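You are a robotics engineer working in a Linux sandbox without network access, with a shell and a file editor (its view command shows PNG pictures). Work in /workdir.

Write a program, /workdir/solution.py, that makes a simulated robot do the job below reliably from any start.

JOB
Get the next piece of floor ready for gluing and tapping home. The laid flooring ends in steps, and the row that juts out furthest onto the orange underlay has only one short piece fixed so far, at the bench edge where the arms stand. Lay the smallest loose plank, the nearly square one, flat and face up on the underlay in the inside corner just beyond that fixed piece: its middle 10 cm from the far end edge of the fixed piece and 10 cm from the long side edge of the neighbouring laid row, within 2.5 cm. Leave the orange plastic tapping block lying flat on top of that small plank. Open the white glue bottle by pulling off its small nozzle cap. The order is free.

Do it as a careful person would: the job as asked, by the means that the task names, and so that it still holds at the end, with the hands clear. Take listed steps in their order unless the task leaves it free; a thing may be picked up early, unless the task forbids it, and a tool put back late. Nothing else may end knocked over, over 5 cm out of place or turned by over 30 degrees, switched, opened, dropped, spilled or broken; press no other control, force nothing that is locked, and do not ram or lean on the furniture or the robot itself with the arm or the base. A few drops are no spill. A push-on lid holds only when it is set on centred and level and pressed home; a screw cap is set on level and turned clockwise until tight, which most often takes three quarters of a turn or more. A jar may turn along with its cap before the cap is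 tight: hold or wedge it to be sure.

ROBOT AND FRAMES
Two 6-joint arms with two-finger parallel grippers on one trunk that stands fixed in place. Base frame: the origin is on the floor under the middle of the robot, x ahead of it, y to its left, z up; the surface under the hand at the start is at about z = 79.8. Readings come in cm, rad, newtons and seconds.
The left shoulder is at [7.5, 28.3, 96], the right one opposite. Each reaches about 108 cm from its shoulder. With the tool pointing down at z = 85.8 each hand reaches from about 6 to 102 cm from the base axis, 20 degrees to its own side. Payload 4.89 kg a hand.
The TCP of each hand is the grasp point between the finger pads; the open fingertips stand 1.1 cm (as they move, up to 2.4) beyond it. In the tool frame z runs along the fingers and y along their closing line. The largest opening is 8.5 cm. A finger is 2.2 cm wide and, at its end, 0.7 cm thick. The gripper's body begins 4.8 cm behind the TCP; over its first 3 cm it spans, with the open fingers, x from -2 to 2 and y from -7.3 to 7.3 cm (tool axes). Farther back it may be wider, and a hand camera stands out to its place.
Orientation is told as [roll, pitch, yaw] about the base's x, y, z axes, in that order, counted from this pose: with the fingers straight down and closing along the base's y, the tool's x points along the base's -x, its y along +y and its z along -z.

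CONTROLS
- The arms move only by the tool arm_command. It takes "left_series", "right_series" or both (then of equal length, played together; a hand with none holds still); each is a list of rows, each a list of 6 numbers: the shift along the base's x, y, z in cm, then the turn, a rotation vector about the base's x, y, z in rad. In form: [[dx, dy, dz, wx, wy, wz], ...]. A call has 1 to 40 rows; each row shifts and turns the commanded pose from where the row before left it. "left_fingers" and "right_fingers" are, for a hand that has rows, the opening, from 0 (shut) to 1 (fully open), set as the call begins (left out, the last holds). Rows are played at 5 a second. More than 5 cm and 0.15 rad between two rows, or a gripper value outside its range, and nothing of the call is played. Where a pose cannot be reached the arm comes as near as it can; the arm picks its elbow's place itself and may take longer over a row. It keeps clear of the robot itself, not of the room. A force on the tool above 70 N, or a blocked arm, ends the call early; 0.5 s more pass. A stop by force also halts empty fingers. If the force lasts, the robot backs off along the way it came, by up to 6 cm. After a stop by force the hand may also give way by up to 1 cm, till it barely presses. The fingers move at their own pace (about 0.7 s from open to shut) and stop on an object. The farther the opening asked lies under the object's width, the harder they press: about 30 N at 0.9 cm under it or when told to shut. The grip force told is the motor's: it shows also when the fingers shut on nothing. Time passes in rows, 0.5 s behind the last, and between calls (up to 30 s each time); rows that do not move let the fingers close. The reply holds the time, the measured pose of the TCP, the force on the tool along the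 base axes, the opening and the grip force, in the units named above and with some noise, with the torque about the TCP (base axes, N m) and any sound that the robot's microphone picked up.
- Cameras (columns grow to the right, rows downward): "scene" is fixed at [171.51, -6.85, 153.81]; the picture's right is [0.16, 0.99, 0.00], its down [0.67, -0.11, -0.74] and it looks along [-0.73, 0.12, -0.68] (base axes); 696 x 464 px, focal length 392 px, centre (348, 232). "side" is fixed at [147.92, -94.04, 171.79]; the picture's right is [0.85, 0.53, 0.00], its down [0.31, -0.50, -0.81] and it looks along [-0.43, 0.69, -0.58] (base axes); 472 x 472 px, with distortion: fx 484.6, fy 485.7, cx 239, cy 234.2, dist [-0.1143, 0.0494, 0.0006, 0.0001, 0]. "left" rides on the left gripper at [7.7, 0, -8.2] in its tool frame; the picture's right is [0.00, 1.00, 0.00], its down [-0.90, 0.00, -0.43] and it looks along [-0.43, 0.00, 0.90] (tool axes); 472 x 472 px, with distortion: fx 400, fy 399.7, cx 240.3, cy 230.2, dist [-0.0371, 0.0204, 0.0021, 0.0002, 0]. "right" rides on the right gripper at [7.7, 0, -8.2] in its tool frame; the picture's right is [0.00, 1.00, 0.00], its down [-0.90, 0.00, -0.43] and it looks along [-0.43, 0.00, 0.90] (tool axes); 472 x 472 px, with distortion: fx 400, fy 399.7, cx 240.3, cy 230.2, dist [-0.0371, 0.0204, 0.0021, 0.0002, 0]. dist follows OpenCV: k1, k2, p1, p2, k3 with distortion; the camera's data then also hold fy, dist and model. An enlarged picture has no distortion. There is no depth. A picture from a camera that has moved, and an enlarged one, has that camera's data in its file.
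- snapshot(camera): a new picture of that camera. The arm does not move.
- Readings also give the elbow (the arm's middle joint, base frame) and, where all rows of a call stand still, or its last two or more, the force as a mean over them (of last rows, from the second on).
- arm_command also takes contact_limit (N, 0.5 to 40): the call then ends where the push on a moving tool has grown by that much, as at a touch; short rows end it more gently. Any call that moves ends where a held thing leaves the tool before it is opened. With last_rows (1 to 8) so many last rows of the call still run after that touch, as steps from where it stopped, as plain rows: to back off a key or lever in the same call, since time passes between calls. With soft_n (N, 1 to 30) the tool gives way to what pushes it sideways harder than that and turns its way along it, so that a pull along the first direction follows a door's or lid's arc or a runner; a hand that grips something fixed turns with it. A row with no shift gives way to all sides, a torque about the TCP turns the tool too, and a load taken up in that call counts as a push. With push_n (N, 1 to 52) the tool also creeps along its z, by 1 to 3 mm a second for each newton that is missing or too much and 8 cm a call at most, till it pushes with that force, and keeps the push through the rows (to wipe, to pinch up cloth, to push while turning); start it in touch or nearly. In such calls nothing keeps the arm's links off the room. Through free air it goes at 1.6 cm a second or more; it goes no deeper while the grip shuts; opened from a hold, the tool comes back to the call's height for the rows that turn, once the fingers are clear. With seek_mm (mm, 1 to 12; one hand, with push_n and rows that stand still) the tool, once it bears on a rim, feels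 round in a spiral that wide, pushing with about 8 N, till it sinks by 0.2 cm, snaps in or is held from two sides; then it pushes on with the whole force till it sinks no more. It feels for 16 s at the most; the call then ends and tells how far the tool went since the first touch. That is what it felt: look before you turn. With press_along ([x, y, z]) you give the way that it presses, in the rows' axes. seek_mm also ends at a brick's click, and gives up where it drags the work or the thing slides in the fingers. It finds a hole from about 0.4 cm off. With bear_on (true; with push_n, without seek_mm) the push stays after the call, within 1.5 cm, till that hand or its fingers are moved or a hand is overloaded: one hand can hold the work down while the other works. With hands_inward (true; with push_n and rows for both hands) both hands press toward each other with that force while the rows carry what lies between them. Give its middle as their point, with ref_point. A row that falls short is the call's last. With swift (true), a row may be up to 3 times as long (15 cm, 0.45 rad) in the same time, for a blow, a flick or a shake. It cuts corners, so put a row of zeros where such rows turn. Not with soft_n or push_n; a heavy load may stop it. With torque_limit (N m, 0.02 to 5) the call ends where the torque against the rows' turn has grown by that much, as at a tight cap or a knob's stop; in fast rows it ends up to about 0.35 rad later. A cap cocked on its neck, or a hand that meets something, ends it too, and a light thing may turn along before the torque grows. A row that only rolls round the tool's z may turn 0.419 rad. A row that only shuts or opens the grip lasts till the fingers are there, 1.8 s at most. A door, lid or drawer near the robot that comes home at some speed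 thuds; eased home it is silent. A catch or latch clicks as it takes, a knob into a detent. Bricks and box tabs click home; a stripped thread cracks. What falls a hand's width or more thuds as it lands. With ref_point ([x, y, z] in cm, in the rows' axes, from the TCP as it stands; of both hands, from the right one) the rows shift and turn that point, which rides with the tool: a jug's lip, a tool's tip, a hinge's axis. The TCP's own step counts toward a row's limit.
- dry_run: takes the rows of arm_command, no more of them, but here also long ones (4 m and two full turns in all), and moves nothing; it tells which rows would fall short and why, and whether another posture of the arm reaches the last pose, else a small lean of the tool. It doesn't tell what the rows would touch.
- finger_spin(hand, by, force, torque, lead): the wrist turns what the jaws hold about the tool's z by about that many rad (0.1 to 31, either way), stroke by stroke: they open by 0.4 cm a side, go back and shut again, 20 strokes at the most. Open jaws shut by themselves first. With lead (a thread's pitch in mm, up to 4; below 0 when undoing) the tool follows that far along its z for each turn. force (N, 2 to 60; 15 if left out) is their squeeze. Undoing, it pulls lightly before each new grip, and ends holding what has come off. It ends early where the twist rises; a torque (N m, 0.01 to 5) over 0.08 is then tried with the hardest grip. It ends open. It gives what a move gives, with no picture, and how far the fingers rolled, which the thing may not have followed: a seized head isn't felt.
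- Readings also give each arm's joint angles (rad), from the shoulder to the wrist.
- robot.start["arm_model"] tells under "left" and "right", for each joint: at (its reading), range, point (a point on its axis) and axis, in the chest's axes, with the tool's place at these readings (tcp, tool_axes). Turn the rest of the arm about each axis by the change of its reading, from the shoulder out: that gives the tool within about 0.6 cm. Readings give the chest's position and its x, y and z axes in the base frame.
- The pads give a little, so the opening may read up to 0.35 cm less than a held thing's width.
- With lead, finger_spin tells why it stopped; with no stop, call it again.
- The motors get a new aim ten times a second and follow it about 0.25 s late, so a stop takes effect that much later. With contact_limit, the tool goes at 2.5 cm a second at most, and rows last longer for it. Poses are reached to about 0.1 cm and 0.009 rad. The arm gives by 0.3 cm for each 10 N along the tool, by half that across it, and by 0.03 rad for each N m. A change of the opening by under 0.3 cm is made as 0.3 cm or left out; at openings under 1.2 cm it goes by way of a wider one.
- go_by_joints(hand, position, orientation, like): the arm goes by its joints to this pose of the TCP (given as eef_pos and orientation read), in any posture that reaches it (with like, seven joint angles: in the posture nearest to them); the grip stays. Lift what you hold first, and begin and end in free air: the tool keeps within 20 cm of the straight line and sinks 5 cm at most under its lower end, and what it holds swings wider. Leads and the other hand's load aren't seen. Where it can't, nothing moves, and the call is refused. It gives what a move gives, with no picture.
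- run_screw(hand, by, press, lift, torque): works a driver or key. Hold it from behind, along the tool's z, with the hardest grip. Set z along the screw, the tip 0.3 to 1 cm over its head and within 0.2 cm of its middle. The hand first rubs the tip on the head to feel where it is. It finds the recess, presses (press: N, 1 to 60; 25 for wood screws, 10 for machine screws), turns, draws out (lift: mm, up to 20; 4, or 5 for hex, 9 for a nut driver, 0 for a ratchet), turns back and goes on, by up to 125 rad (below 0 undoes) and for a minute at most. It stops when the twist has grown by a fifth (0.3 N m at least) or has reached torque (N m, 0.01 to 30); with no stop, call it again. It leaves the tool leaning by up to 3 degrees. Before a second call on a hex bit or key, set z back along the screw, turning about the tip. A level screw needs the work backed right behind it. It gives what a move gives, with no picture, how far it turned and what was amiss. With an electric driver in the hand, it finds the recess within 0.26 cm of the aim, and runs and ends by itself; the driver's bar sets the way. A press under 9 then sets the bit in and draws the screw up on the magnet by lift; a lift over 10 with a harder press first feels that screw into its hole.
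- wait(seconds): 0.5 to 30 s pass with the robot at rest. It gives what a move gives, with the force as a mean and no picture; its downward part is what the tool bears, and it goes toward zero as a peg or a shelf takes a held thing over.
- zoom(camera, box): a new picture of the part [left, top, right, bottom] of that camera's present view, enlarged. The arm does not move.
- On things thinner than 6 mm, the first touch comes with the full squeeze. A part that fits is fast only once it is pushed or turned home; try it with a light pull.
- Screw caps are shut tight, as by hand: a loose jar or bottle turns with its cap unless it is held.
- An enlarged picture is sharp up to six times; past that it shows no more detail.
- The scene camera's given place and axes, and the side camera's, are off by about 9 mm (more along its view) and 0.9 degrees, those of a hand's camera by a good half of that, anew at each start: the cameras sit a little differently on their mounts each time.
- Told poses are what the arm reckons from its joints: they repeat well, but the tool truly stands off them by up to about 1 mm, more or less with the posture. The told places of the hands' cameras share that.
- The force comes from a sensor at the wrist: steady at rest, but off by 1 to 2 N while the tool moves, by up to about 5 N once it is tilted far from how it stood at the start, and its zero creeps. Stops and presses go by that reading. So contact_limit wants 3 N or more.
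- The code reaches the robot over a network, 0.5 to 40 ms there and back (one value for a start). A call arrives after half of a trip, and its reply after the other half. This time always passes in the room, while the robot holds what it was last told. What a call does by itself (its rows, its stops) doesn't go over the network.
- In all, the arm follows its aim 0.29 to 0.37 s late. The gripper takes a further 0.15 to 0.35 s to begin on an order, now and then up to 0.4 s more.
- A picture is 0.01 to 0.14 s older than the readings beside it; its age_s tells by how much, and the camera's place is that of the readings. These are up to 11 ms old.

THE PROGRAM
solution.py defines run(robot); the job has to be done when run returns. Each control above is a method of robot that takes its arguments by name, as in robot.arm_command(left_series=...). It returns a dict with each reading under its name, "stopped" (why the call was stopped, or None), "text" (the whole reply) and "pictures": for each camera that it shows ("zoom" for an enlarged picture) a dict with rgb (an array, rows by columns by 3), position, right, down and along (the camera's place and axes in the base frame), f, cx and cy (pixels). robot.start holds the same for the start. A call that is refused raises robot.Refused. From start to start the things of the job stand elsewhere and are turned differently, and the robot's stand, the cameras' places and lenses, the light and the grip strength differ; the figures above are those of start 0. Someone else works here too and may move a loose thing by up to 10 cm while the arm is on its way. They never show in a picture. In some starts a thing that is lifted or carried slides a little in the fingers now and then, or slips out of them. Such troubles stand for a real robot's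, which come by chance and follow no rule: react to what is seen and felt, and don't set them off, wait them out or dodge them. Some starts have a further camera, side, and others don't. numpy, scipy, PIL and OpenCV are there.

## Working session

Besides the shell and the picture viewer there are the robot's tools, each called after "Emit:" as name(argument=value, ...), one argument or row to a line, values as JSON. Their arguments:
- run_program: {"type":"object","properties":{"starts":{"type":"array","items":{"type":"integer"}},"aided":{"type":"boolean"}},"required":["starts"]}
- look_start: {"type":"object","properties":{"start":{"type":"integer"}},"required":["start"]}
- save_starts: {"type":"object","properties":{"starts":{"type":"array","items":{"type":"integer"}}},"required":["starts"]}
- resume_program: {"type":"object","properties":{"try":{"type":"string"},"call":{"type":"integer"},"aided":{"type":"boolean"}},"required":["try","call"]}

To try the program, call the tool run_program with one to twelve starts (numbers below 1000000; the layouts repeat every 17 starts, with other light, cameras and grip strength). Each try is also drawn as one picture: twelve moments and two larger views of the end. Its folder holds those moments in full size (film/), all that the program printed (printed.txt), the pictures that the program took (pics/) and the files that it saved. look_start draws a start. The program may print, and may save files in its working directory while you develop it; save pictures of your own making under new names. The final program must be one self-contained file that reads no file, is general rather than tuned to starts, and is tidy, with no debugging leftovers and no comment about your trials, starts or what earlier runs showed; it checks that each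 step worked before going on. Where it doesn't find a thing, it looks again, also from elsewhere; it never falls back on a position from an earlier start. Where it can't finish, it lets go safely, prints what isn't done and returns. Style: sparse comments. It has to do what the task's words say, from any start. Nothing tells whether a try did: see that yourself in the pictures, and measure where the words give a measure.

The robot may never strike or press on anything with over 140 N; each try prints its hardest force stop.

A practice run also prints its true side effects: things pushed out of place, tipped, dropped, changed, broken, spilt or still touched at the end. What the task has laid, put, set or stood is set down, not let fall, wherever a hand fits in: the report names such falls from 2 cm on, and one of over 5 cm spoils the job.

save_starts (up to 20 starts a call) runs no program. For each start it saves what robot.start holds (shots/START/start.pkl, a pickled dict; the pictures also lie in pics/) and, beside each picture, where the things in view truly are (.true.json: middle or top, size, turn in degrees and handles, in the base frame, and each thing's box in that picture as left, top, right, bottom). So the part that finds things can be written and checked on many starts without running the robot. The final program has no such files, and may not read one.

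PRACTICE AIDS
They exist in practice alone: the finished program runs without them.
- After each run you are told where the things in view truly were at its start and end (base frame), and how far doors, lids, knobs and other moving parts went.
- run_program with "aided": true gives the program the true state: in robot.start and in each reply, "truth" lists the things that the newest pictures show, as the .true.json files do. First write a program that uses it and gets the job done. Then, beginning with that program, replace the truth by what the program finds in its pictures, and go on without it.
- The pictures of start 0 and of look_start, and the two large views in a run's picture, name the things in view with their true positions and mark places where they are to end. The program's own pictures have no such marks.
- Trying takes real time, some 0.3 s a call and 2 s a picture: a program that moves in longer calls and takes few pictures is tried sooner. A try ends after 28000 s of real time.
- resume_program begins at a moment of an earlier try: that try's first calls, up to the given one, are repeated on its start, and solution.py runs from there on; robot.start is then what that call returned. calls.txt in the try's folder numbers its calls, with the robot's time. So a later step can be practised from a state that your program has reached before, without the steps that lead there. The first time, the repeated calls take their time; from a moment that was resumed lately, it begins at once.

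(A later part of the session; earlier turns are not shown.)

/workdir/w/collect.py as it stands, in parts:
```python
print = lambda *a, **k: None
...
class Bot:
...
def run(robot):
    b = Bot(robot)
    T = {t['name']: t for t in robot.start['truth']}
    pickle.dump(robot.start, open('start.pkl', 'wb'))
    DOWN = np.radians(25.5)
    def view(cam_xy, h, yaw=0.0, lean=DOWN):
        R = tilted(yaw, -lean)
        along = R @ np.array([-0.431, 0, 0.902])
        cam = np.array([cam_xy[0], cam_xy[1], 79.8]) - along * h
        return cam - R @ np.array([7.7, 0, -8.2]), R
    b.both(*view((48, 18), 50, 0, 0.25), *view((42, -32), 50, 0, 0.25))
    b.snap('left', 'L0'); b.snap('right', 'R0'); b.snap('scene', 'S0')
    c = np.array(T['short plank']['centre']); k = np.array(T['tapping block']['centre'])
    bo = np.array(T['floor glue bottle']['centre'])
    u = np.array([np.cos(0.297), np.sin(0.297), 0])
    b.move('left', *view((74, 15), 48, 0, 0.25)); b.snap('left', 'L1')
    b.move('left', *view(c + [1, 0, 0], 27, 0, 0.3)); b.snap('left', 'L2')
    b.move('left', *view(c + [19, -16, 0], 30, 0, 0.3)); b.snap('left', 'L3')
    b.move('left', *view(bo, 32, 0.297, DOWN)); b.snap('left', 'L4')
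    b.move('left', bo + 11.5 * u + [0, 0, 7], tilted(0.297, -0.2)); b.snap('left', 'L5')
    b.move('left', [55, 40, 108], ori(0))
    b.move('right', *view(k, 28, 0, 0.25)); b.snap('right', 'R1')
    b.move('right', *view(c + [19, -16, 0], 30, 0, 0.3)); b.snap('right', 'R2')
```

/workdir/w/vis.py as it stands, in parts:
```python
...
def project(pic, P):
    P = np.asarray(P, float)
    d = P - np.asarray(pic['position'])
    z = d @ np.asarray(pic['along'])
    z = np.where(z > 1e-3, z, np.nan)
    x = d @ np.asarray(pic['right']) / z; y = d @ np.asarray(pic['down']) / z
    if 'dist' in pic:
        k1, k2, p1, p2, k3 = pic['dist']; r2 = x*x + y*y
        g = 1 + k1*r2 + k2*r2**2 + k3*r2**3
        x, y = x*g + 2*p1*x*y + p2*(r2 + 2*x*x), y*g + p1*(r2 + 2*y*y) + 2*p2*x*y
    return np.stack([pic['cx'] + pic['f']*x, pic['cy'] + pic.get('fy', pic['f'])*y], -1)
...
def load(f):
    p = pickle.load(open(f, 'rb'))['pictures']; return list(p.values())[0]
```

View /workdir/w/t.png

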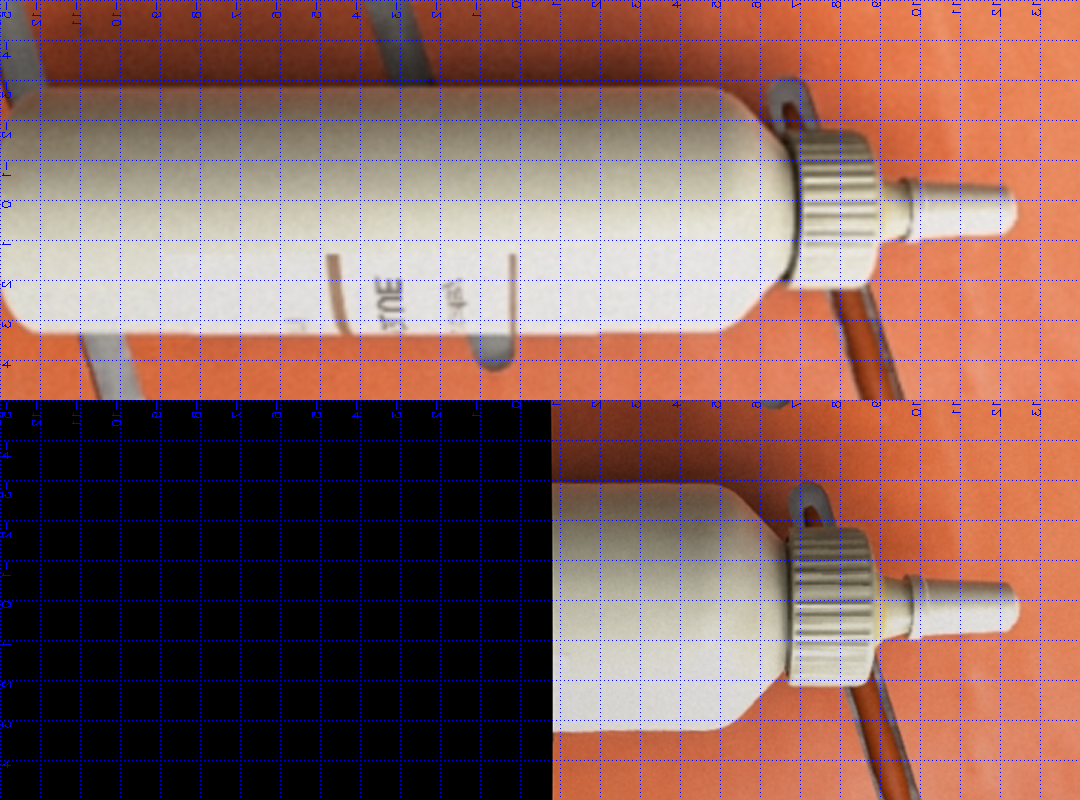

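```bash
cd /workdir; cat > w/p1_vision.py <<'E'
"""Lays the small plank in the corner, leaves the tapping block on it and uncaps the glue bottle.

Lengths are in cm and angles in rad. A place on the bench is (x, y, heading).
"""
from collections import namedtuple

import cv2
import numpy as np
from scipy.optimize import least_squares
from scipy.spatial.transform import Rotation

FLOORING_Z = 79.8
PLANK_SIZE = (15.5, 11.6, 1.5)
BLOCK_SIZE = (12.0, 6.0, 3.0)
UNDERLAY_Z = FLOORING_Z - PLANK_SIZE[2]
ROW_WIDTH = 15.0
BOTTLE_RADIUS = 3.05
BOTTLE_Z = UNDERLAY_Z + BOTTLE_RADIUS
# Pieces of the bottle's profile, (along the axis, radius) at either end: body, shoulder, collar, cap.
BOTTLE_PROFILE = [((-11.3, 3.05), (4.8, 3.05)), ((5.5, 2.8), (6.5, 1.85)), ((7.0, 1.95), (8.5, 1.95))]
CAP_PROFILE = [((10.3, 0.7), (12.2, 0.59))]
BOTTLE_FOOT, NOZZLE_TIP, CAP_MIDDLE, CAP_TIP = -11.9, 11.9, 11.2, 12.5
FINGER_HALF_WIDTH, FINGER_THICKNESS, FINGER_TIP = 1.1, 0.75, 1.1

UP = np.array([0.0, 0.0, 1.0])
TOOL_DOWN = np.diag([-1.0, 1.0, -1.0])


# ---------------------------------------------------------------- geometry

def turn(axes, angles):
    return Rotation.from_euler(axes, angles).as_matrix()


def heading(angle):
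    return np.array([np.cos(angle), np.sin(angle), 0.0])


def wrap(angle, period=2 * np.pi):
    return (angle + period / 2) % period - period / 2


def placed(points, place, z=0.0):
    """Points (along, across) of a thing that lies at place, in the base frame."""
    points = np.asarray(points, float)
    return (np.array([place[0], place[1], z]) + points[..., :1] * heading(place[2])
            + points[..., 1:2] * heading(place[2] + np.pi / 2))


def relative(points, place):
    return ((np.asarray(points)[..., :2] - place[:2]) @ turn('z', place[2])[:2, :2])


def rectangle(length, width):
    return np.array([(-1, -1), (1, -1), (1, 1), (-1, 1)]) * (length / 2, width / 2)


def sides(corners):
    return np.stack([corners, np.roll(corners, -1, axis=0)], axis=1)


def subdivide(segments, spacing):
    """Cuts segments into short pieces; also tells which segment each piece is from."""
    pieces, owners = [], []
    for index, (a, b) in enumerate(np.asarray(segments, float)):
        points = np.linspace(a, b, max(2, int(np.linalg.norm(b - a) / spacing)) + 1)
        pieces.append(np.stack([points[:-1], points[1:]], axis=1))
        owners += [index] * (len(points) - 1)
    return np.concatenate(pieces), np.array(owners)


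# ---------------------------------------------------------------- pictures

class View:
    """A picture with its camera's geometry; mount corrects the camera's place and axes."""

    def __init__(self, picture, mount=np.zeros(6)):
        self.picture = picture
        self.told_axes = np.array([picture['right'], picture['down'], picture['along']], float).T
        rgb = cv2.GaussianBlur(picture['rgb'].astype(np.float32) / 255, (0, 0), 0.8)
        self.lab = cv2.cvtColor(rgb, cv2.COLOR_RGB2Lab)
        self.red = np.log(rgb[..., 0] + 0.05)
        self.clear = np.ones(rgb.shape[:2], np.float32)
        self.remount(mount)

    def remount(self, mount):
        self.eye = np.asarray(self.picture['position'], float) + self.told_axes @ mount[:3]
        self.axes = self.told_axes @ Rotation.from_rotvec(mount[3:]).as_matrix()

    def project(self, points):
        p = self.picture
        local = (np.asarray(points, float) - self.eye) @ self.axes
        depth = np.maximum(local[..., 2], 1e-3)
        x, y = np.clip(local[..., 0] / depth, -2, 2), np.clip(local[..., 1] / depth, -2, 2)
        k1, k2, p1, p2, k3 = p.get('dist', np.zeros(5))
        r2 = x * x + y * y
        gain = 1 + r2 * (k1 + r2 * (k2 + r2 * k3))
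        u = x * gain + 2 * p1 * x * y + p2 * (r2 + 2 * x * x)
        v = y * gain + 2 * p2 * x * y + p1 * (r2 + 2 * y * y)
        return np.stack([p['cx'] + p['f'] * u, p['cy'] + p.get('fy', p['f']) * v], axis=-1) - 0.5

    def hide(self, points):
        hull = cv2.convexHull(self.project(points).astype(np.int32))
        cv2.fillConvexPoly(self.clear, hull, 0.0)

    def sample(self, image, pixels):
        """The image's values at a grid of pixels, and where they show the room."""
        pixels = pixels.astype(np.float32)
        values = cv2.remap(image, pixels, None, cv2.INTER_LINEAR, borderMode=cv2.BORDER_REPLICATE)
        return values, cv2.remap(self.clear, pixels, None, cv2.INTER_LINEAR) > 0.99

    def colour(self, points):
        """Median Lab colour at those of the points that are in sight."""
        values, seen = self.sample(self.lab, self.project(points).reshape(1, -1, 2))
        return np.median(values[seen], axis=0) if seen.any() else np.full(3, np.nan)


def edge_offsets(view, image, pieces, owners, reach, rising):
    """How far the nearest clear edge lies from each piece of an outline, along its normal in the picture."""
    ends = view.project(pieces)
    middles, tangents = ends.mean(axis=1), ends[:, 1] - ends[:, 0]
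    normals = np.stack([tangents[:, 1], -tangents[:, 0]], axis=1)
    normals /= np.linalg.norm(normals, axis=1, keepdims=True) + 1e-9
    steps = np.arange(-reach - 1.5, reach + 1.75, 0.5)
    profile, seen = view.sample(image, middles[:, None] + steps[None, :, None] * normals[:, None])
    change = profile[:, 6:] - profile[:, :-6]
    strength = np.maximum(change, 0) if rising else np.linalg.norm(change, axis=2)
    strength = strength * (seen[:, 6:] & seen[:, :-6])
    share = strength / (strength.max(axis=1, keepdims=True) + 1e-6)
    index = np.arange(len(pieces))
    neighbours = (owners[:, None] == owners) & (abs(index[:, None] - index) <= 3)
    steps = steps[3:-3]
    best = ((neighbours @ share) * (1 - 0.4 * (steps / reach) ** 2)).argmax(axis=1)
    return middles + steps[best, None] * normals, normals, strength[index, best]


def fit_outline(view, outline, owners, guess, spread, reaches, image=None):
    """Adjusts guess till outline(guess) lies on edges; also gives the share of pieces that do.

    With an image given, only edges where it rises across the outline count.
    """
    rising = image is not None
    image, clear_edge = (image, 0.15) if rising else (view.lab, 5.0)
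    guess = values = np.asarray(guess, float)
    for reach in reaches:
        targets, normals, strength = edge_offsets(view, image, outline(values), owners, reach, rising)
        weights = np.minimum(strength / clear_edge, 1)

        def misses(trial):
            pieces = outline(trial)
            return ((view.project(pieces).mean(axis=1) - targets) * normals).sum(axis=1)

        values = least_squares(lambda trial: np.r_[weights * misses(trial), (trial - guess) / spread],
                               values, loss='cauchy', f_scale=max(1.0, reach / 4), x_scale=spread).x
    return values, np.mean((abs(misses(values)) < 2.5) & (weights > 0.8))


def finger_outline(opening):
    """The fingertips' edges as their own camera sees them, in the tool frame."""
    x, inner, tip = FINGER_HALF_WIDTH, opening / 2, FINGER_TIP
    outer = inner + FINGER_THICKNESS
    one = np.array([[(x, outer, tip - 1.3), (x, outer, tip - 0.4)],
                    [(x - 0.1, outer - 0.15, tip - 0.1), (x - 0.1, inner + 0.15, tip - 0.1)],
                    [(x - 0.5, inner, tip), (0.5 - x, inner, tip)],
                    [(-x, inner, tip - 0.6), (-x, inner, tip - 2.6)]])
    return subdivide(np.concatenate([one[:, ::-1], one * (1, -1, 1)]), 0.08)


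def calibrate_mount(view, tcp, tool, opening):
    """Finds how a hand camera sits on its mount from where it sees the open fingers."""
    pieces, owners = finger_outline(opening)
    pieces = tcp + pieces @ tool.T

    def outline(mount):
        view.remount(mount)
        return pieces

    def contrast(mount):
        return np.minimum(edge_offsets(view, view.red, outline(mount), owners, 1, True)[2], 0.4).mean()

    shifts = np.arange(-1.8, 1.81, 0.15)
    starts = [np.array([x, y, z, 0, 0, 0]) for x in shifts for y in shifts for z in (-1.2, -0.6, 0, 0.6, 1.2)]
    spread = np.array([3, 3, 3, 0.003, 0.003, 0.02])
    fits = [fit_outline(view, outline, owners, start, spread, (10, 5, 3), view.red)
            for start in sorted(starts, key=contrast)[-3:]]
    return max(fits, key=lambda fit: fit[1])


# ---------------------------------------------------------------- finding things

Shape = namedtuple('Shape', 'name edges z headings inside looks_right')
Sighting = namedtuple('Sighting', 'place score')


def hue(lab):
    return np.degrees(np.arctan2(lab[2], lab[1]))


def chroma(lab):
    return np.hypot(lab[1], lab[2])


def profile_edges(profile):
    profile = np.array(profile)
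    return np.concatenate([profile, profile * (1, -1)])


def grid(length, width):
    return np.stack(np.meshgrid(np.linspace(-length / 2, length / 2, 9), np.linspace(-width / 2, width / 2, 7)), -1)


def is_wood_on_underlay(inside, outside):
    return chroma(inside) > 12 and hue(inside) > hue(outside) + 2 and inside[1] < outside[1]


def is_orange(inside, outside):
    return chroma(inside) > 18 and 35 < hue(inside) < 75 and inside[0] > 40


def is_white(inside, outside):
    return inside[0] > 45 and chroma(inside) < 28 and inside[1] < outside[1] - 4


HALF_TURN = np.radians(np.arange(-90, 90, 4))
PLANK = Shape('small plank', sides(rectangle(*PLANK_SIZE[:2])), FLOORING_Z, HALF_TURN,
              (grid(13, 9), subdivide(sides(rectangle(19.5, 15.5)), 1)[0]), is_wood_on_underlay)
BLOCK = Shape('tapping block', sides(rectangle(*BLOCK_SIZE[:2])), FLOORING_Z + BLOCK_SIZE[2], HALF_TURN,
              (grid(10, 4), subdivide(sides(rectangle(16, 10)), 1)[0]), is_orange)
BOTTLE = Shape('glue bottle', profile_edges(BOTTLE_PROFILE + CAP_PROFILE), BOTTLE_Z,
               np.radians(np.arange(-180, 180, 4)),
               (grid(14, 3) - (3, 0), subdivide(sides(rectangle(28, 10)), 1)[0]), is_white)
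# The step in the flooring, from its inside corner: fixed piece's side, its far end, the neighbouring row.
STEP = Shape('inside corner', np.array([[(-12, ROW_WIDTH), (0, ROW_WIDTH)], [(0, ROW_WIDTH), (0, 0)], [(0, 0), (14, 0)]]),
             FLOORING_Z, np.radians(np.arange(-40, 41, 4)),
             (grid(6, 12) + (-4, 7.5), grid(10, 10) + (9, 8)), is_wood_on_underlay)


def search(view, shape, centre, radius, allowed=None, cell=0.25):
    """The places within radius of centre whose outline best lies on edges, best first."""
    pieces, owners = subdivide(shape.edges, 0.8)
    margin = int(np.linalg.norm(shape.edges, axis=2).max() / cell) + 2
    half = int(radius / cell)
    offsets = np.arange(-half - margin, half + margin + 1) * cell
    x, y = np.meshgrid(centre[0] + offsets, centre[1] + offsets, indexing='ij')
    lab, seen = view.sample(view.lab, view.project(np.stack([x, y, np.full_like(x, shape.z)], axis=-1)))
    seen = cv2.erode(seen.astype(np.float32), np.ones((3, 3)))
    gx, gy = np.gradient(cv2.GaussianBlur(lab, (0, 0), 0.8), cell, axis=(0, 1))
    xx, xy, yy = (gx * gx).sum(axis=2), (gx * gy).sum(axis=2), (gy * gy).sum(axis=2)
    size = 2 * half + 1
    best, best_heading = np.zeros((size, size), np.float32), np.zeros((size, size))
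    edge_maps = {}

    def edges_along(angle):
        degrees = int(round(np.degrees(angle) / 2) * 2) % 180
        if degrees not in edge_maps:
            c, s = np.float32(np.cos(np.radians(degrees))), np.float32(np.sin(np.radians(degrees)))
            across = np.sqrt(abs(xx * s * s - 2 * xy * c * s + yy * c * c))
            along = np.sqrt(abs(xx * c * c + 2 * xy * c * s + yy * s * s))
            edge_maps[degrees] = cv2.dilate(np.clip((across - 2 * along - 2) / 10, 0, 1) * seen, np.ones((2, 2)))
        return edge_maps[degrees]

    for angle in shape.headings:
        cells = np.round(placed(pieces.mean(axis=1), (0, 0, angle))[:, :2] / cell).astype(int) + margin
        score = np.zeros_like(best)
        for index, (a, b) in enumerate(shape.edges):
            edges = edges_along(angle + np.arctan2(b[1] - a[1], b[0] - a[0]))
            support = sum(edges[i:i + size, j:j + size] for i, j in cells[owners == index])
            score += np.log(0.1 + 0.9 * support / np.float32((owners == index).sum()))
        score = np.exp(score / len(shape.edges))
        best_heading[score > best] = angle
        best = np.maximum(best, score)

    peaks = np.argwhere((best == cv2.dilate(best, np.ones((9, 9)))) & (best > 0.3))
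    found = []
    for i, j in sorted(peaks, key=lambda peak: -best[tuple(peak)])[:40]:
        place = np.array([x[i + margin, 0], y[0, j + margin], best_heading[i, j]])
        colours = [view.colour(placed(points, place, shape.z)) for points in shape.inside]
        if shape.looks_right(*colours) and (allowed is None or allowed(place)):
            found.append(Sighting(place, float(best[i, j])))
    return found


def refine(view, shape, place):
    """Fits a flat shape's outline to the picture."""
    pieces, owners = subdivide(shape.edges, 0.4)
    return Sighting(*fit_outline(view, lambda trial: placed(pieces, trial, shape.z), owners, place,
                                 np.array([0.5, 0.5, 0.05]), (7, 4, 3)))


def refine_bottle(view, place, profile):
    """Fits the silhouette of the lying bottle, which depends on where it is seen from."""
    pieces, owners = subdivide(profile_edges(profile), 0.15)
    along, radius = pieces[..., :1], pieces[..., 1:]
    slope = (np.diff(abs(radius), axis=1) / np.diff(along, axis=1))

    def outline(trial):
        axis, middle = heading(trial[2]), np.array([trial[0], trial[1], BOTTLE_Z])
        eye_along = (view.eye - middle) @ axis
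        towards = view.eye - middle - eye_along * axis
        distance = np.linalg.norm(towards)
        towards /= distance
        cosine = np.clip((abs(radius) + slope * (eye_along - along)) / distance, -1, 1)
        return (middle + along * axis + abs(radius) * cosine * towards
                + radius * np.sqrt(1 - cosine ** 2) * np.cross(towards, axis))

    return Sighting(*fit_outline(view, outline, owners, place, np.array([0.5, 0.5, 0.05]), (10, 6, 3)))
E
cat > w/ev.py <<'E'
import sys, glob, pickle, time, os; sys.path.insert(0,'w')
from p1_vision import *
from vis import load
np.set_printoptions(precision=2, suppress=True, linewidth=200)
dirs=sorted(glob.glob('runs/00[78]_start*'), key=lambda d:int(d.split('start')[1]))
CAM=np.array([7.68,0,-8.17])
def toolpose(p):
    A=np.array([p['right'],p['down'],p['along']]).T
    a=np.radians(25.54); T=np.array([[0,1,0],[-np.cos(a),0,-np.sin(a)],[-np.sin(a),0,np.cos(a)]]).T
    R=A@T.T; return p['position']-R@CAM, R
def truth(d):
    s=pickle.load(open(d+'/start.pkl','rb')); T={t['name']:t for t in s['truth']}
    c=T['short plank']['centre']; k=T['tapping block']; b=T['floor glue bottle']['centre']; n=T['next row']['top']
    return dict(plank=np.array([c[0],c[1],0]),block=np.array([*k['centre'][:2],wrap(np.radians(k['yaw']+90),np.pi)]),bottle=np.array([b[0],b[1],np.radians(17)]),step=np.array([n[0]-46,n[1]-9,0])), s
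def getview(d,n,mount):
    p=load(f'{d}/{n}.pkl'); v=View(p,mount); tcp,R=toolpose(p)
    for s in (1,-1):
        v.hide(tcp+np.array([(x,s*y,z) for x in(-1.3,1.3) for y,z in ((4.1,1.3),(5.3,1.3),(4.1,-4.8),(8,-4.8),(6.5,-0.5))])@R.T)
    return v
def mounts():
    M={}
    for d in dirs:
        _,s=truth(d)
        for h,names in (('left',('L0','L3')),('right',('R0','R2'))):
            out=[]
            for n in names:
                p=load(f'{d}/{n}.pkl'); t0=time.time()
                m,q=calibrate_mount(View(p),*toolpose(p),s[h+'_opening']); out.append((m,q))
            M[d,h]=max(out,key=lambda o:o[1])[0]
            sc=np.array([1,1,1,57,57,57])
            if '-v' in sys.argv: print(d[-8:],h,out[0][0]*sc,round(out[0][1],2),round(out[1][1],2),(out[1][0]-out[0][0])*sc,round(time.time()-t0,1))
    pickle.dump(M,open('w/mounts.pkl','wb'))
    for h in ('left','right'):
        a=np.array([M[d,h] for d in dirs])*[1,1,1,57,57,57]; print(h,'mean',a.mean(0),'std',a.std(0))
if __name__=='__main__': mounts()
E
python3 w/ev.py -v | awk 'NR<=12 || NR>44'
```

```text
7_start0 left [-0.31  0.4   0.59  3.49  0.04 -0.38] 0.91 0.89 [ 0.02  0.18 -0.07  1.   -0.05 -0.04] 0.5
7_start0 right [ 0.18  0.52  0.1   4.64  0.02 -0.3 ] 0.98 0.97 [ 0.    0.05 -0.03  0.29  0.01  0.02] 0.5
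7_start1 left [ 0.7   0.61 -1.06  4.72  0.05  0.24] 0.96 1.0 [-0.    0.07 -0.02  0.33  0.   -0.08] 0.5
7_start1 right [-0.33  0.68  0.57  3.96  0.02 -0.24] 0.96 0.92 [-0.01  0.06 -0.02  0.33  0.02 -0.01] 0.5
7_start2 left [-0.06  0.84 -0.21  3.26 -0.02 -0.16] 0.97 0.98 [ 0.    0.07 -0.04  0.41  0.   -0.02] 0.5
7_start2 right [-0.34  0.83 -0.57  3.81 -0.09 -0.6 ] 0.99 0.98 [ 0.   -0.01 -0.01 -0.07  0.02  0.02] 0.5
7_start3 left [ 0.85  1.08 -0.73  6.3  -0.04  2.41] 0.84 0.97 [-0.31 -0.63  0.46 -2.03  0.04 -2.89] 0.6
7_start3 right [-0.77 -0.11  1.01  0.07 -0.03 -0.17] 0.76 0.88 [ 0.01  0.28 -0.11  1.71 -0.    0.13] 0.6
7_start4 left [-0.35  0.67  0.31  4.37 -0.03  0.23] 1.0 0.98 [ 0.    0.11 -0.06  0.62 -0.01 -0.02] 0.6
7_start4 right [-0.38  0.27  0.24  4.57  0.01 -0.21] 0.97 0.93 [ 0.01  0.21 -0.09  1.17  0.    0.07] 0.6
7_start5 left [-0.52  1.03 -0.17  3.81  0.02  0.03] 0.98 0.97 [ 0.    0.03 -0.02  0.13 -0.02 -0.04] 0.6
7_start5 right [0.35 0.42 0.76 4.05 0.04 0.31] 0.93 0.96 [-0.01  0.05 -0.02  0.26  0.03  0.04] 0.6
left mean [-0.07  0.56 -0.19  3.91  0.04 -0.02] std [0.37 0.51 0.5  1.37 0.16 0.35]
right mean [-0.1   0.64  0.11  4.12  0.   -0.05] std [0.27 0.27 0.65 0.93 0.06 0.31]
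```

```bash
cd /workdir; cat > w/ref.py <<'E'
from ev import *
# reference mounts from the true places (offline only)
REF={}
rows=[]
for d in dirs:
    T,s=truth(d)
    for h,items in (('left',[('L0',PLANK,'plank'),('L0',STEP,'step'),('L2',PLANK,'plank'),('L3',STEP,'step'),('L4',BOTTLE,'bottle'),('L5',BOTTLE,'bottle'),('L1',BOTTLE,'bottle')]),('right',[('R1',BLOCK,'block'),('R2',STEP,'step'),('R0',BLOCK,'block')])):
        for n,sh,k in items:
            v=getview(d,n,np.zeros(6)); t0=time.time()
            f=search(v,sh,T[k][:2] if n[1] not in '01' or n=='R1' else (50,15) if n=='L0' else (74,15) if n=='L1' else (42,-32),8 if n[1] not in '01' or n=='R1' else 34)
            if n=='L5': f=[Sighting(T[k],1)]
            if not f: rows.append((n,k,None,d)); continue
            r=refine_bottle(v,f[0].place,BOTTLE_PROFILE+CAP_PROFILE) if k=='bottle' else refine(v,sh,f[0].place)
            e=r.place-T[k]; e[2]=np.degrees(wrap(e[2],np.pi*(2 if k=='bottle' else 1)))
            others=[g.score for g in f if np.linalg.norm(g.place[:2]-T[k][:2])>5]
            rows.append((n,k,np.r_[e,f[0].score,max(others,default=0),r.score,time.time()-t0],d))
for key in dict.fromkeys((r[0],r[1]) for r in rows):
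    a=[r for r in rows if r[:2]==key]; ok=np.array([r[2] for r in a if r[2] is not None and np.hypot(*r[2][:2])<3])
    print(key,len(ok),'mean',ok.mean(0)[:3],'std',ok.std(0)[:3],'score min',ok.min(0)[[3,5]],'rival max',ok[:,4].max().round(2),'t',ok[:,6].mean().round(2))
    print('     bad',[(r[3].split('start')[1],None if r[2] is None else r[2][[0,1,3,5]].round(2).tolist()) for r in a if r[2] is None or np.hypot(*r[2][:2])>=3])
E
python3 w/ref.py
```

```text
('L0', 'plank') 22 mean [-0.02  0.07  0.05] std [0.5  0.44 0.33] score min [0.9  0.96] rival max 0.71 t 0.15
     bad []
('L0', 'step') 16 mean [-0.28  0.61 -0.03] std [0.49 0.62 1.09] score min [0.79 0.81] rival max 0.88 t 0.1
     bad [('8', [-6.26, 16.51, 0.75, 0.67]), ('12', [-6.17, 16.56, 0.73, 0.73]), ('14', [-5.94, 16.78, 0.73, 0.71]), ('15', [-6.21, 17.05, 0.76, 0.82]), ('16', [-5.37, 17.44, 0.75, 0.72]), ('32', [-6.01, 16.87, 0.75, 0.72])]
('L2', 'plank') 22 mean [-0.06  0.02 -0.29] std [0.45 0.41 0.89] score min [0.88 0.73] rival max 0.5 t 0.04
     bad []
('L3', 'step') 20 mean [-0.09  0.48  0.29] std [0.4  0.42 0.96] score min [0.87 0.89] rival max 0.65 t 0.03
     bad [('0', [7.8, 0.84, 0.38, 0.47]), ('17', None)]
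('L4', 'bottle') 22 mean [0.12 0.17 0.12] std [0.41 0.38 0.26] score min [0.98 0.99] rival max 0.72 t 0.06
     bad []
('L5', 'bottle') 22 mean [0.08 0.05 0.19] std [0.33 0.27 1.51] score min [1.   0.08] rival max 0.0 t 0.07
     bad []
('L1', 'bottle') 22 mean [0.14 0.15 0.17] std [0.48 0.45 0.29] score min [0.98 1.  ] rival max 0.71 t 0.21
     bad []
('R1', 'block') 22 mean [ 0.    0.15 -0.03] std [0.35 0.35 0.43] score min [0.88 0.47] rival max 0.68 t 0.03
     bad []
('R2', 'step') 22 mean [-0.27  0.55 -0.08] std [0.34 0.39 0.7 ] score min [0.9  0.87] rival max 0.63 t 0.03
     bad []
('R0', 'block') 16 mean [ 0.04  0.16 -0.13] std [0.33 0.5  1.13] score min [0.44 0.56] rival max 0.41 t 0.12
     bad [('0', [-11.65, -4.22, 0.43, 0.57]), ('2', [4.59, -25.8, 0.34, 0.5]), ('3', [-10.91, -16.72, 0.34, 0.5]), ('17', [2.29, -21.19, 0.37, 0.54]), ('19', [-10.41, -9.71, 0.43, 0.57]), ('20', [6.39, -30.69, 0.36, 0.5])]
```

```bash
cd /workdir; cat > w/fing.py <<'E'
from ev import *
M=pickle.load(open('w/mounts.pkl','rb'))
data=[]
for d in dirs:
    T,s=truth(d)
    for h,n in (('left','L3'),('right','R0')):
        p=load(f'{d}/{n}.pkl'); tcp,R=toolpose(p); w=s[h+'_opening']
        v=View(p); m,q=calibrate_mount(v,tcp,R,w)
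        if q<0.9: continue
        v.remount(m); pcs,own=finger_outline(w)
        t,nr,st=edge_offsets(v,v.red,tcp+pcs@R.T,own,3,True)
        data.append((v,tcp,R,w,t,nr,np.minimum(st/.15,1)))
print(len(data))
base,own=finger_outline(8.52)
def model(c,w):
    x,th,tip,toe,inset,dy=c
    inner=w/2+dy; outer=inner+th
    one=np.array([[(x,outer,tip-1.3),(x,outer,tip-.4)],[(x-inset,outer-.15,tip-inset),(x-inset,inner+.15,tip-inset)],[(x-.5,inner,tip),(.5-x,inner,tip)],[(-x,inner,tip-.6),(-x,inner,tip-2.6)]])
    one[...,1]+=toe*(tip-one[...,2])
    segs=np.concatenate([one[:,::-1],one*(1,-1,1)]); out=[]
    for i,(a,b) in enumerate(segs):
        k=(own==i).sum(); P=np.linspace(a,b,k+1); out.append((P[1:]+P[:-1])/2)
    return np.concatenate(out)
def run(free):
    c0=np.array([1.1,.75,1.1,0,.1,0.])
    def res(z):
        c=c0.copy(); c[free]=z[:len(free)]; r=[]
        for i,(v,tcp,R,w,t,nr,wt) in enumerate(data):
            m=z[len(free)+4*i:len(free)+4*i+4]; v.remount(np.r_[m[:3],0,0,m[3]])
            r.append(wt*((v.project(tcp+model(c,w)@R.T)-t)*nr).sum(1))
        return np.concatenate(r)
    from scipy.sparse import lil_matrix
    N=len(own); S=lil_matrix((N*len(data),len(free)+4*len(data))); S[:,:len(free)]=1
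    for i in range(len(data)): S[i*N:(i+1)*N,len(free)+4*i:len(free)+4*i+4]=1
    o=least_squares(res,np.r_[c0[free],np.zeros(4*len(data))],jac_sparsity=S,loss='soft_l1',max_nfev=40)
    c=c0.copy(); c[free]=o.x[:len(free)]; m=o.x[len(free):].reshape(-1,4)
    r=o.fun.reshape(len(data),-1)
    print(free,c.round(3).tolist(),'mean',m.mean(0),'std',m.std(0),'rms',np.sqrt(np.median(r**2)).round(2),[r[:,own==i].mean().round(2) for i in range(8)])
run([1,4]); run([1,3,4]); run([0,1,4]); run([0,1,3,4])
E
python3 w/fing.py | sed 's/np.float64//g'
```

```text
38
[1, 4] [1.1, 0.644, 1.1, 0.0, 0.156, 0.0] mean [-0.08 -0.04  0.18 -0.  ] std [0.31 0.3  0.57 0.01] rms 0.17 [(0.06), (-0.03), (0.02), (0.02), (-0.15), (0.03), (-0.02), (-0.03)]
[1, 3, 4] [1.1, 0.666, 1.1, 0.012, 0.133, 0.0] mean [-0.08 -0.07  0.17 -0.  ] std [0.31 0.3  0.57 0.01] rms 0.15 [(0.06), (-0.02), (0.01), (0.03), (-0.14), (0.02), (-0.02), (-0.02)]
[0, 1, 4] [1.077, 0.682, 1.1, 0.0, 0.129, 0.0] mean [-0.08 -0.06  0.17 -0.  ] std [0.31 0.3  0.57 0.01] rms 0.17 [(0.05), (-0.03), (0.02), (0.01), (-0.14), (0.02), (-0.02), (-0.03)]
[0, 1, 3, 4] [1.085, 0.691, 1.1, 0.012, 0.116, 0.0] mean [-0.08 -0.09  0.16 -0.  ] std [0.31 0.31 0.57 0.01] rms 0.15 [(0.05), (-0.02), (0.01), (0.02), (-0.14), (0.02), (-0.01), (-0.02)]
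```

```bash
cd /workdir; python3 - <<'E'
s=open('w/p1_vision.py').read()
s=s.replace("FINGER_HALF_WIDTH, FINGER_THICKNESS, FINGER_TIP = 1.1, 0.75, 1.1","FINGER_HALF_WIDTH, FINGER_THICKNESS, FINGER_TIP = 1.08, 0.68, 1.1")
s=s.replace("[(x - 0.1, outer - 0.15, tip - 0.1), (x - 0.1, inner + 0.15, tip - 0.1)]","[(x - 0.13, outer - 0.15, tip - 0.13), (x - 0.13, inner + 0.15, tip - 0.13)]")
s=s.replace('''mount corrects the camera's place and axes."""

    def __init__(self, picture, mount=np.zeros(6)):''','''mount (shift, roll) corrects the camera's told place."""

    def __init__(self, picture, mount=np.zeros(4)):''')
s=s.replace("Rotation.from_rotvec(mount[3:]).as_matrix()","turn('z', mount[3])")
s=s.replace("np.array([x, y, z, 0, 0, 0])","np.array([x, y, z, 0])").replace("np.array([3, 3, 3, 0.003, 0.003, 0.02])","np.array([3, 3, 3, 0.03])")
open('w/p1_vision.py','w').write(s)
s=open('w/ev.py').read().replace("[1,1,1,57,57,57]","[1,1,1,57]"); open('w/ev.py','w').write(s)
s=open('w/ref.py').read().replace("np.zeros(6)","M[d,h]").replace("REF={}","M=pickle.load(open('w/mounts.pkl','rb'))"); open('w/ref.py','w').write(s)
E
python3 w/ev.py -v > w/o.txt; tail -2 w/o.txt; python3 - <<'E'
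import re
for l in open('/workdir/w/o.txt').readlines()[:-2]:
    n=[float(x) for x in re.findall(r'-?\d+\.\d*',l)]
    if min(n[4:6])<0.85 or max(map(abs,n[6:9]))>0.05: print(l.strip())
E
python3 w/ref.py | grep -v 'bad \[\]'
```

```text
left mean [-0.05 -0.12  0.05  0.07] std [0.38 0.35 0.48 0.29]
right mean [-0.1  -0.07  0.35 -0.06] std [0.28 0.3  0.66 0.33]
7_start3 left [ 0.72 -0.51 -0.5  -0.75] 0.84 0.96 [-0.18  0.2   0.5   0.28] 0.5
7_start3 right [-0.77 -0.12  1.   -0.17] 0.84 0.89 [-0.   -0.   -0.   -0.01] 0.5
_start12 right [-0.43 -0.57  1.1  -0.61] 0.87 0.81 [ 0.01 -0.   -0.01  0.07] 0.6
_start14 right [ 0.14 -0.4   0.57  0.53] 0.94 0.84 [ 0.26 -0.19 -0.68  0.01] 0.5
_start28 left [ 0.59 -0.15 -0.76  0.85] 0.82 0.82 [-0.31  0.11  0.71 -0.69] 0.5
_start28 right [-0.23 -0.43 -0.78  0.13] 0.96 0.81 [-0.   -0.   -0.01  0.02] 0.5
('L0', 'plank') 22 mean [-0.11  0.04 -0.04] std [0.21 0.25 0.34] score min [0.91 0.96] rival max 0.69 t 0.14
('L0', 'step') 17 mean [-0.4   0.74 -0.06] std [0.3  0.33 1.22] score min [0.79 0.8 ] rival max 0.87 t 0.09
     bad [('8', [-6.26, 16.58, 0.76, 0.69]), ('12', [-6.28, 16.74, 0.75, 0.74]), ('14', [-5.94, 16.78, 0.73, 0.71]), ('15', [-6.14, 17.35, 0.76, 0.75]), ('32', [-6.02, 16.18, 0.75, 0.69])]
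('L2', 'plank') 22 mean [-0.08  0.01 -0.43] std [0.16 0.19 0.85] score min [0.9  0.74] rival max 0.5 t 0.04
('L3', 'step') 20 mean [-0.26  0.44  0.01] std [0.2  0.23 1.19] score min [0.86 0.87] rival max 0.65 t 0.03
     bad [('0', None), ('17', None)]
('L4', 'bottle') 22 mean [0.   0.08 0.04] std [0.11 0.13 0.19] score min [0.98 0.96] rival max 0.71 t 0.06
('L5', 'bottle') 22 mean [0.02 0.05 0.07] std [0.11 0.1  0.17] score min [1.   0.33] rival max 0.0 t 0.05
('L1', 'bottle') 22 mean [0.01 0.1  0.09] std [0.16 0.22 0.21] score min [0.97 1.  ] rival max 0.7 t 0.19
('R1', 'block') 22 mean [-0.06  0.04 -0.02] std [0.08 0.09 0.37] score min [0.97 1.  ] rival max 0.65 t 0.03
('R2', 'step') 22 mean [-0.28  0.4   0.01] std [0.19 0.22 1.18] score min [0.87 0.9 ] rival max 0.43 t 0.03
('R0', 'block') 17 mean [-0.05 -0.    0.68] std [0.21 0.46 2.14] score min [0.41 0.42] rival max 0.5 t 0.11
     bad [('2', [4.66, -26.01, 0.35, 0.5]), ('3', [6.25, -29.86, 0.31, 0.5]), ('17', [1.99, -21.3, 0.36, 0.5]), ('19', [-1.27, -11.64, 0.4, 0.3]), ('20', [-8.03, -55.57, 0.36, 0.57])]
```

```bash
cd /workdir; python3 - <<'E'
s=open('w/p1_vision.py').read()
a=s.index("def calibrate_mount"); b=s.index("# ---------------------------------------------------------------- finding things")
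s=s[:a]+'''def calibrate_mount(pictures, tcp, tool, opening):
    """Finds how a hand camera sits on its mount from where it sees the open fingers.

    The pose is that of the last picture; the others only fill in dark parts of the background.
    """
    view = View(pictures[-1])
    brightest = np.max([View(picture).red for picture in pictures], axis=0)
    pieces, owners = finger_outline(opening)
    pieces = tcp + pieces @ tool.T

    def outline(mount):
        view.remount(mount)
        return pieces

    def contrast(mount):
        return np.minimum(edge_offsets(view, brightest, outline(mount), owners, 1, True)[2], 0.4).mean()

    shifts = np.arange(-1.8, 1.81, 0.15)
    starts = [np.array([x, y, z, 0]) for x in shifts for y in shifts for z in np.arange(-1.8, 1.81, 0.6)]
    fits = [fit_outline(view, outline, owners, start, np.array([3, 3, 3, 0.03]), (10, 5, 3), brightest)
            for start in sorted(starts, key=contrast)[-5:]]
    return max(fits, key=lambda fit: fit[1])


'''+s[b:]
a=s.index("HALF_TURN ="); b=s.index("def search(")
s=s[:a]+'''def ring(length, width):
    return subdivide(sides(rectangle(length, width)), 1)[0]


HALF_TURN = np.radians(np.arange(-90, 90, 4))
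PLANK = Shape('small plank', sides(rectangle(*PLANK_SIZE[:2])), FLOORING_Z, HALF_TURN,
              [(ring(14, 10), ring(19.5, 15.5))], is_wood_on_underlay)
BLOCK = Shape('tapping block', sides(rectangle(*BLOCK_SIZE[:2])), FLOORING_Z + BLOCK_SIZE[2], HALF_TURN,
              [(grid(10, 4), ring(16, 10))], is_orange)
BOTTLE = Shape('glue bottle', profile_edges(BOTTLE_PROFILE + CAP_PROFILE), BOTTLE_Z,
               np.radians(np.arange(-180, 180, 4)), [(grid(14, 3) - (3, 0), ring(28, 10))], is_white)
# The step in the flooring, from its inside corner: the fixed piece's side, its far end, the neighbouring row.
STEP = Shape('inside corner',
             np.array([[(-12, ROW_WIDTH), (0, ROW_WIDTH)], [(0, ROW_WIDTH), (0, 0)], [(0, 0), (14, 0)]]) + (0, TONGUE),
             FLOORING_Z, np.radians(np.arange(-40, 41, 4)),
             [(grid(14, 12) + (-8, 8), grid(14, 26) + (9, 15)), (grid(18, 10) + (10, -6), grid(14, 26) + (9, 15))],
             is_wood_on_underlay)


def matches(view, shape, place):
    return all(shape.looks_right(*(view.colour(placed(points, place, shape.z)) for points in pair))
               for pair in shape.patches)


'''+s[b:]
s=s.replace("'name edges z headings inside looks_right'","'name edges z headings patches looks_right'")
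s=s.replace('''        colours = [view.colour(placed(points, place, shape.z)) for points in shape.inside]
        if shape.looks_right(*colours) and''','''        if matches(view, shape, place) and''')
s=s.replace("ROW_WIDTH = 15.0","ROW_WIDTH, TONGUE = 15.0, 0.4")
s=s.replace('''    return values, np.mean((abs(misses(values)) < 2.5) & (weights > 0.8))
''','''    return values, support(view, outline(values), owners, image if rising else None)
''')
s=s.replace('''def fit_outline(''','''def support(view, pieces, owners, image=None):
    """The share of an outline's pieces in sight that lie on an edge."""
    targets, _, weights = find_edges(view, pieces, owners, 5, image)
    middles = view.project(pieces).mean(axis=1)
    seen = view.sample(view.red, middles[None])[1][0]
    on_edge = (np.linalg.norm(targets - middles, axis=1) < 2.6) & (weights > 0.8)
    return on_edge[seen].mean() if seen.mean() > 0.25 else 0.0


def fit_outline(''')
s=s.replace('''def edge_offsets(view, image, pieces, owners, reach, rising):
    """How far the nearest clear edge lies from each piece of an outline, along its normal in the picture."""
''','''def find_edges(view, pieces, owners, reach, image=None):
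    """The edge across each piece of an outline, within reach pixels: its pixel, normal and clearness.

    Any change of colour counts; with an image given, only a rise of that image.
    """
''')
s=s.replace('''view.sample(image, middles[:, None] + steps[None, :, None] * normals[:, None])''','''view.sample(view.lab if image is None else image,
                                middles[:, None] + steps[None, :, None] * normals[:, None])''')
s=s.replace("strength = np.maximum(change, 0) if rising else np.linalg.norm(change, axis=2)","strength = np.linalg.norm(change, axis=2) / 5 if image is None else np.maximum(change, 0) / 0.15")
s=s.replace('''also gives the share of pieces that do.

    With an image given, only edges where it rises across the outline count.
    """
    rising = image is not None
    image, clear_edge = (image, 0.15) if rising else (view.lab, 5.0)
''','''also gives its support there."""
''')
s=s.replace('''        targets, normals, strength = edge_offsets(view, image, outline(values), owners, reach, rising)
        weights = np.minimum(strength / clear_edge, 1)
''','''        targets, normals, strength = find_edges(view, outline(values), owners, reach, image)
        weights = np.minimum(strength, 1)
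''').replace("image if rising else None)","image)")
s=s.replace("targets, _, weights = find_edges","targets, _, strength = find_edges").replace("< 2.6) & (weights > 0.8)","< 2.6) & (strength > 0.8)")
s=s.replace("np.minimum(edge_offsets(view, brightest, outline(mount), owners, 1, True)[2], 0.4).mean()","np.minimum(find_edges(view, outline(mount), owners, 1, brightest)[2], 3).mean()")
a=s.index("def refine(")
s=s[:a]+'''def bottle_outline(view, place, profile):
    """The silhouette of the lying bottle, which depends on where it is seen from."""
    pieces, owners = subdivide(profile_edges(profile), 0.15)
    along, radius = pieces[..., :1], pieces[..., 1:]
    slope = np.diff(abs(radius), axis=1) / np.diff(along, axis=1)
    axis, middle = heading(place[2]), np.array([place[0], place[1], BOTTLE_Z])
    eye_along = (view.eye - middle) @ axis
    towards = view.eye - middle - eye_along * axis
    distance = np.linalg.norm(towards)
    cosine = np.clip((abs(radius) + slope * (eye_along - along)) / distance, -1, 1)
    across = radius * np.sqrt(1 - cosine ** 2) * np.cross(towards, axis) + abs(radius) * cosine * towards
    return middle + along * axis + across / distance, owners


def outline_of(view, shape, place):
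    if shape is BOTTLE:
        return bottle_outline(view, place, BOTTLE_PROFILE)
    pieces, owners = subdivide(shape.edges, 0.4)
    return placed(pieces, place, shape.z), owners


def refine(view, shape, place, reaches=(7, 4, 3)):
    owners = outline_of(view, shape, place)[1]
    return Sighting(*fit_outline(view, lambda trial: outline_of(view, shape, trial)[0], owners, place,
                                 np.array([0.5, 0.5, 0.05]), reaches))
'''
open('w/p1_vision.py','w').write(s)
s=open('w/ev.py').read()
a=s.index("            out=[]"); b=s.index("    pickle.dump(M")
s=s[:a]+'''            P=[load(f'{d}/{n}.pkl') for n in names]; t0=time.time()
            m,q=calibrate_mount(P,*toolpose(P[-1]),s[h+'_opening']); M[d,h]=m
            if q<0.95: print(d[-8:],h,m,q,time.time()-t0)
'''+s[b:]
s=s.replace("('L0','L3')","('L0','L1','L3')").replace("('R0','R2')","('R0','R2')")
open('w/ev.py','w').write(s)
s=open('w/ref.py').read()
s=s.replace("r=refine_bottle(v,f[0].place,BOTTLE_PROFILE+CAP_PROFILE) if k=='bottle' else refine(v,sh,f[0].place)","r=refine(v,sh,f[0].place,(14,8,4) if n=='L5' else (7,4,3))")
open('w/ref.py','w').write(s)
E
python3 w/ev.py; python3 w/ref.py | grep -v 'bad \[\]'
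```

```text
7_start7 left [ 0.18 -1.1  -0.52 -0.  ] 0.9444444444444444 0.7706155776977539
_start14 right [ 0.15 -0.4   0.56  0.01] 0.9351851851851852 0.7449839115142822
left mean [-0.07 -0.12  0.08  0.01] std [0.36 0.35 0.45 0.25]
right mean [-0.1  -0.07  0.35 -0.06] std [0.28 0.31 0.66 0.33]
('L0', 'plank') 22 mean [-0.1   0.01  0.04] std [0.19 0.21 0.22] score min [0.91 0.9 ] rival max 0.69 t 0.15
('L0', 'step') 17 mean [-0.35  0.39  0.26] std [0.22 0.37 1.22] score min [0.74 0.7 ] rival max 0.82 t 0.1
     bad [('8', [30.88, 15.77, 0.5, 0.58]), ('12', [31.17, 14.74, 0.5, 0.64]), ('14', [32.4, 14.76, 0.49, 0.71]), ('17', [-20.95, 15.47, 0.48, 0.72]), ('32', [30.96, 15.25, 0.53, 0.56])]
('L2', 'plank') 22 mean [-0.09 -0.01 -0.37] std [0.16 0.18 0.83] score min [0.9  0.64] rival max 0.52 t 0.05
('L3', 'step') 19 mean [-0.26 -0.03 -0.12] std [0.17 0.2  1.18] score min [0.86 0.88] rival max 0.42 t 0.04
     bad [('0', [6.68, 0.26, 0.42, 0.52]), ('6', [6.38, 0.24, 0.41, 0.49]), ('17', None)]
('L4', 'bottle') 22 mean [0.   0.06 0.07] std [0.1  0.11 0.13] score min [0.98 1.  ] rival max 0.7 t 0.07
('L5', 'bottle') 22 mean [ 0.03  0.04 -0.04] std [0.09 0.1  0.19] score min [1.   0.99] rival max 0.0 t 0.06
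('L1', 'bottle') 22 mean [0.01 0.07 0.1 ] std [0.16 0.18 0.17] score min [0.96 1.  ] rival max 0.7 t 0.21
('R1', 'block') 22 mean [-0.06  0.04 -0.02] std [0.07 0.09 0.38] score min [0.97 1.  ] rival max 0.65 t 0.03
('R2', 'step') 21 mean [-0.31 -0.03 -0.19] std [0.17 0.25 1.21] score min [0.87 0.93] rival max 0.59 t 0.04
     bad [('17', None)]
('R0', 'block') 17 mean [-0.05 -0.    0.7 ] std [0.21 0.45 2.06] score min [0.41 0.63] rival max 0.5 t 0.12
     bad [('2', [4.66, -26.02, 0.35, 0.5]), ('3', [6.25, -29.86, 0.31, 0.5]), ('17', [1.99, -21.26, 0.35, 0.5]), ('19', [-1.26, -11.63, 0.41, 0.31]), ('20', [-8.05, -55.55, 0.36, 0.6])]
```

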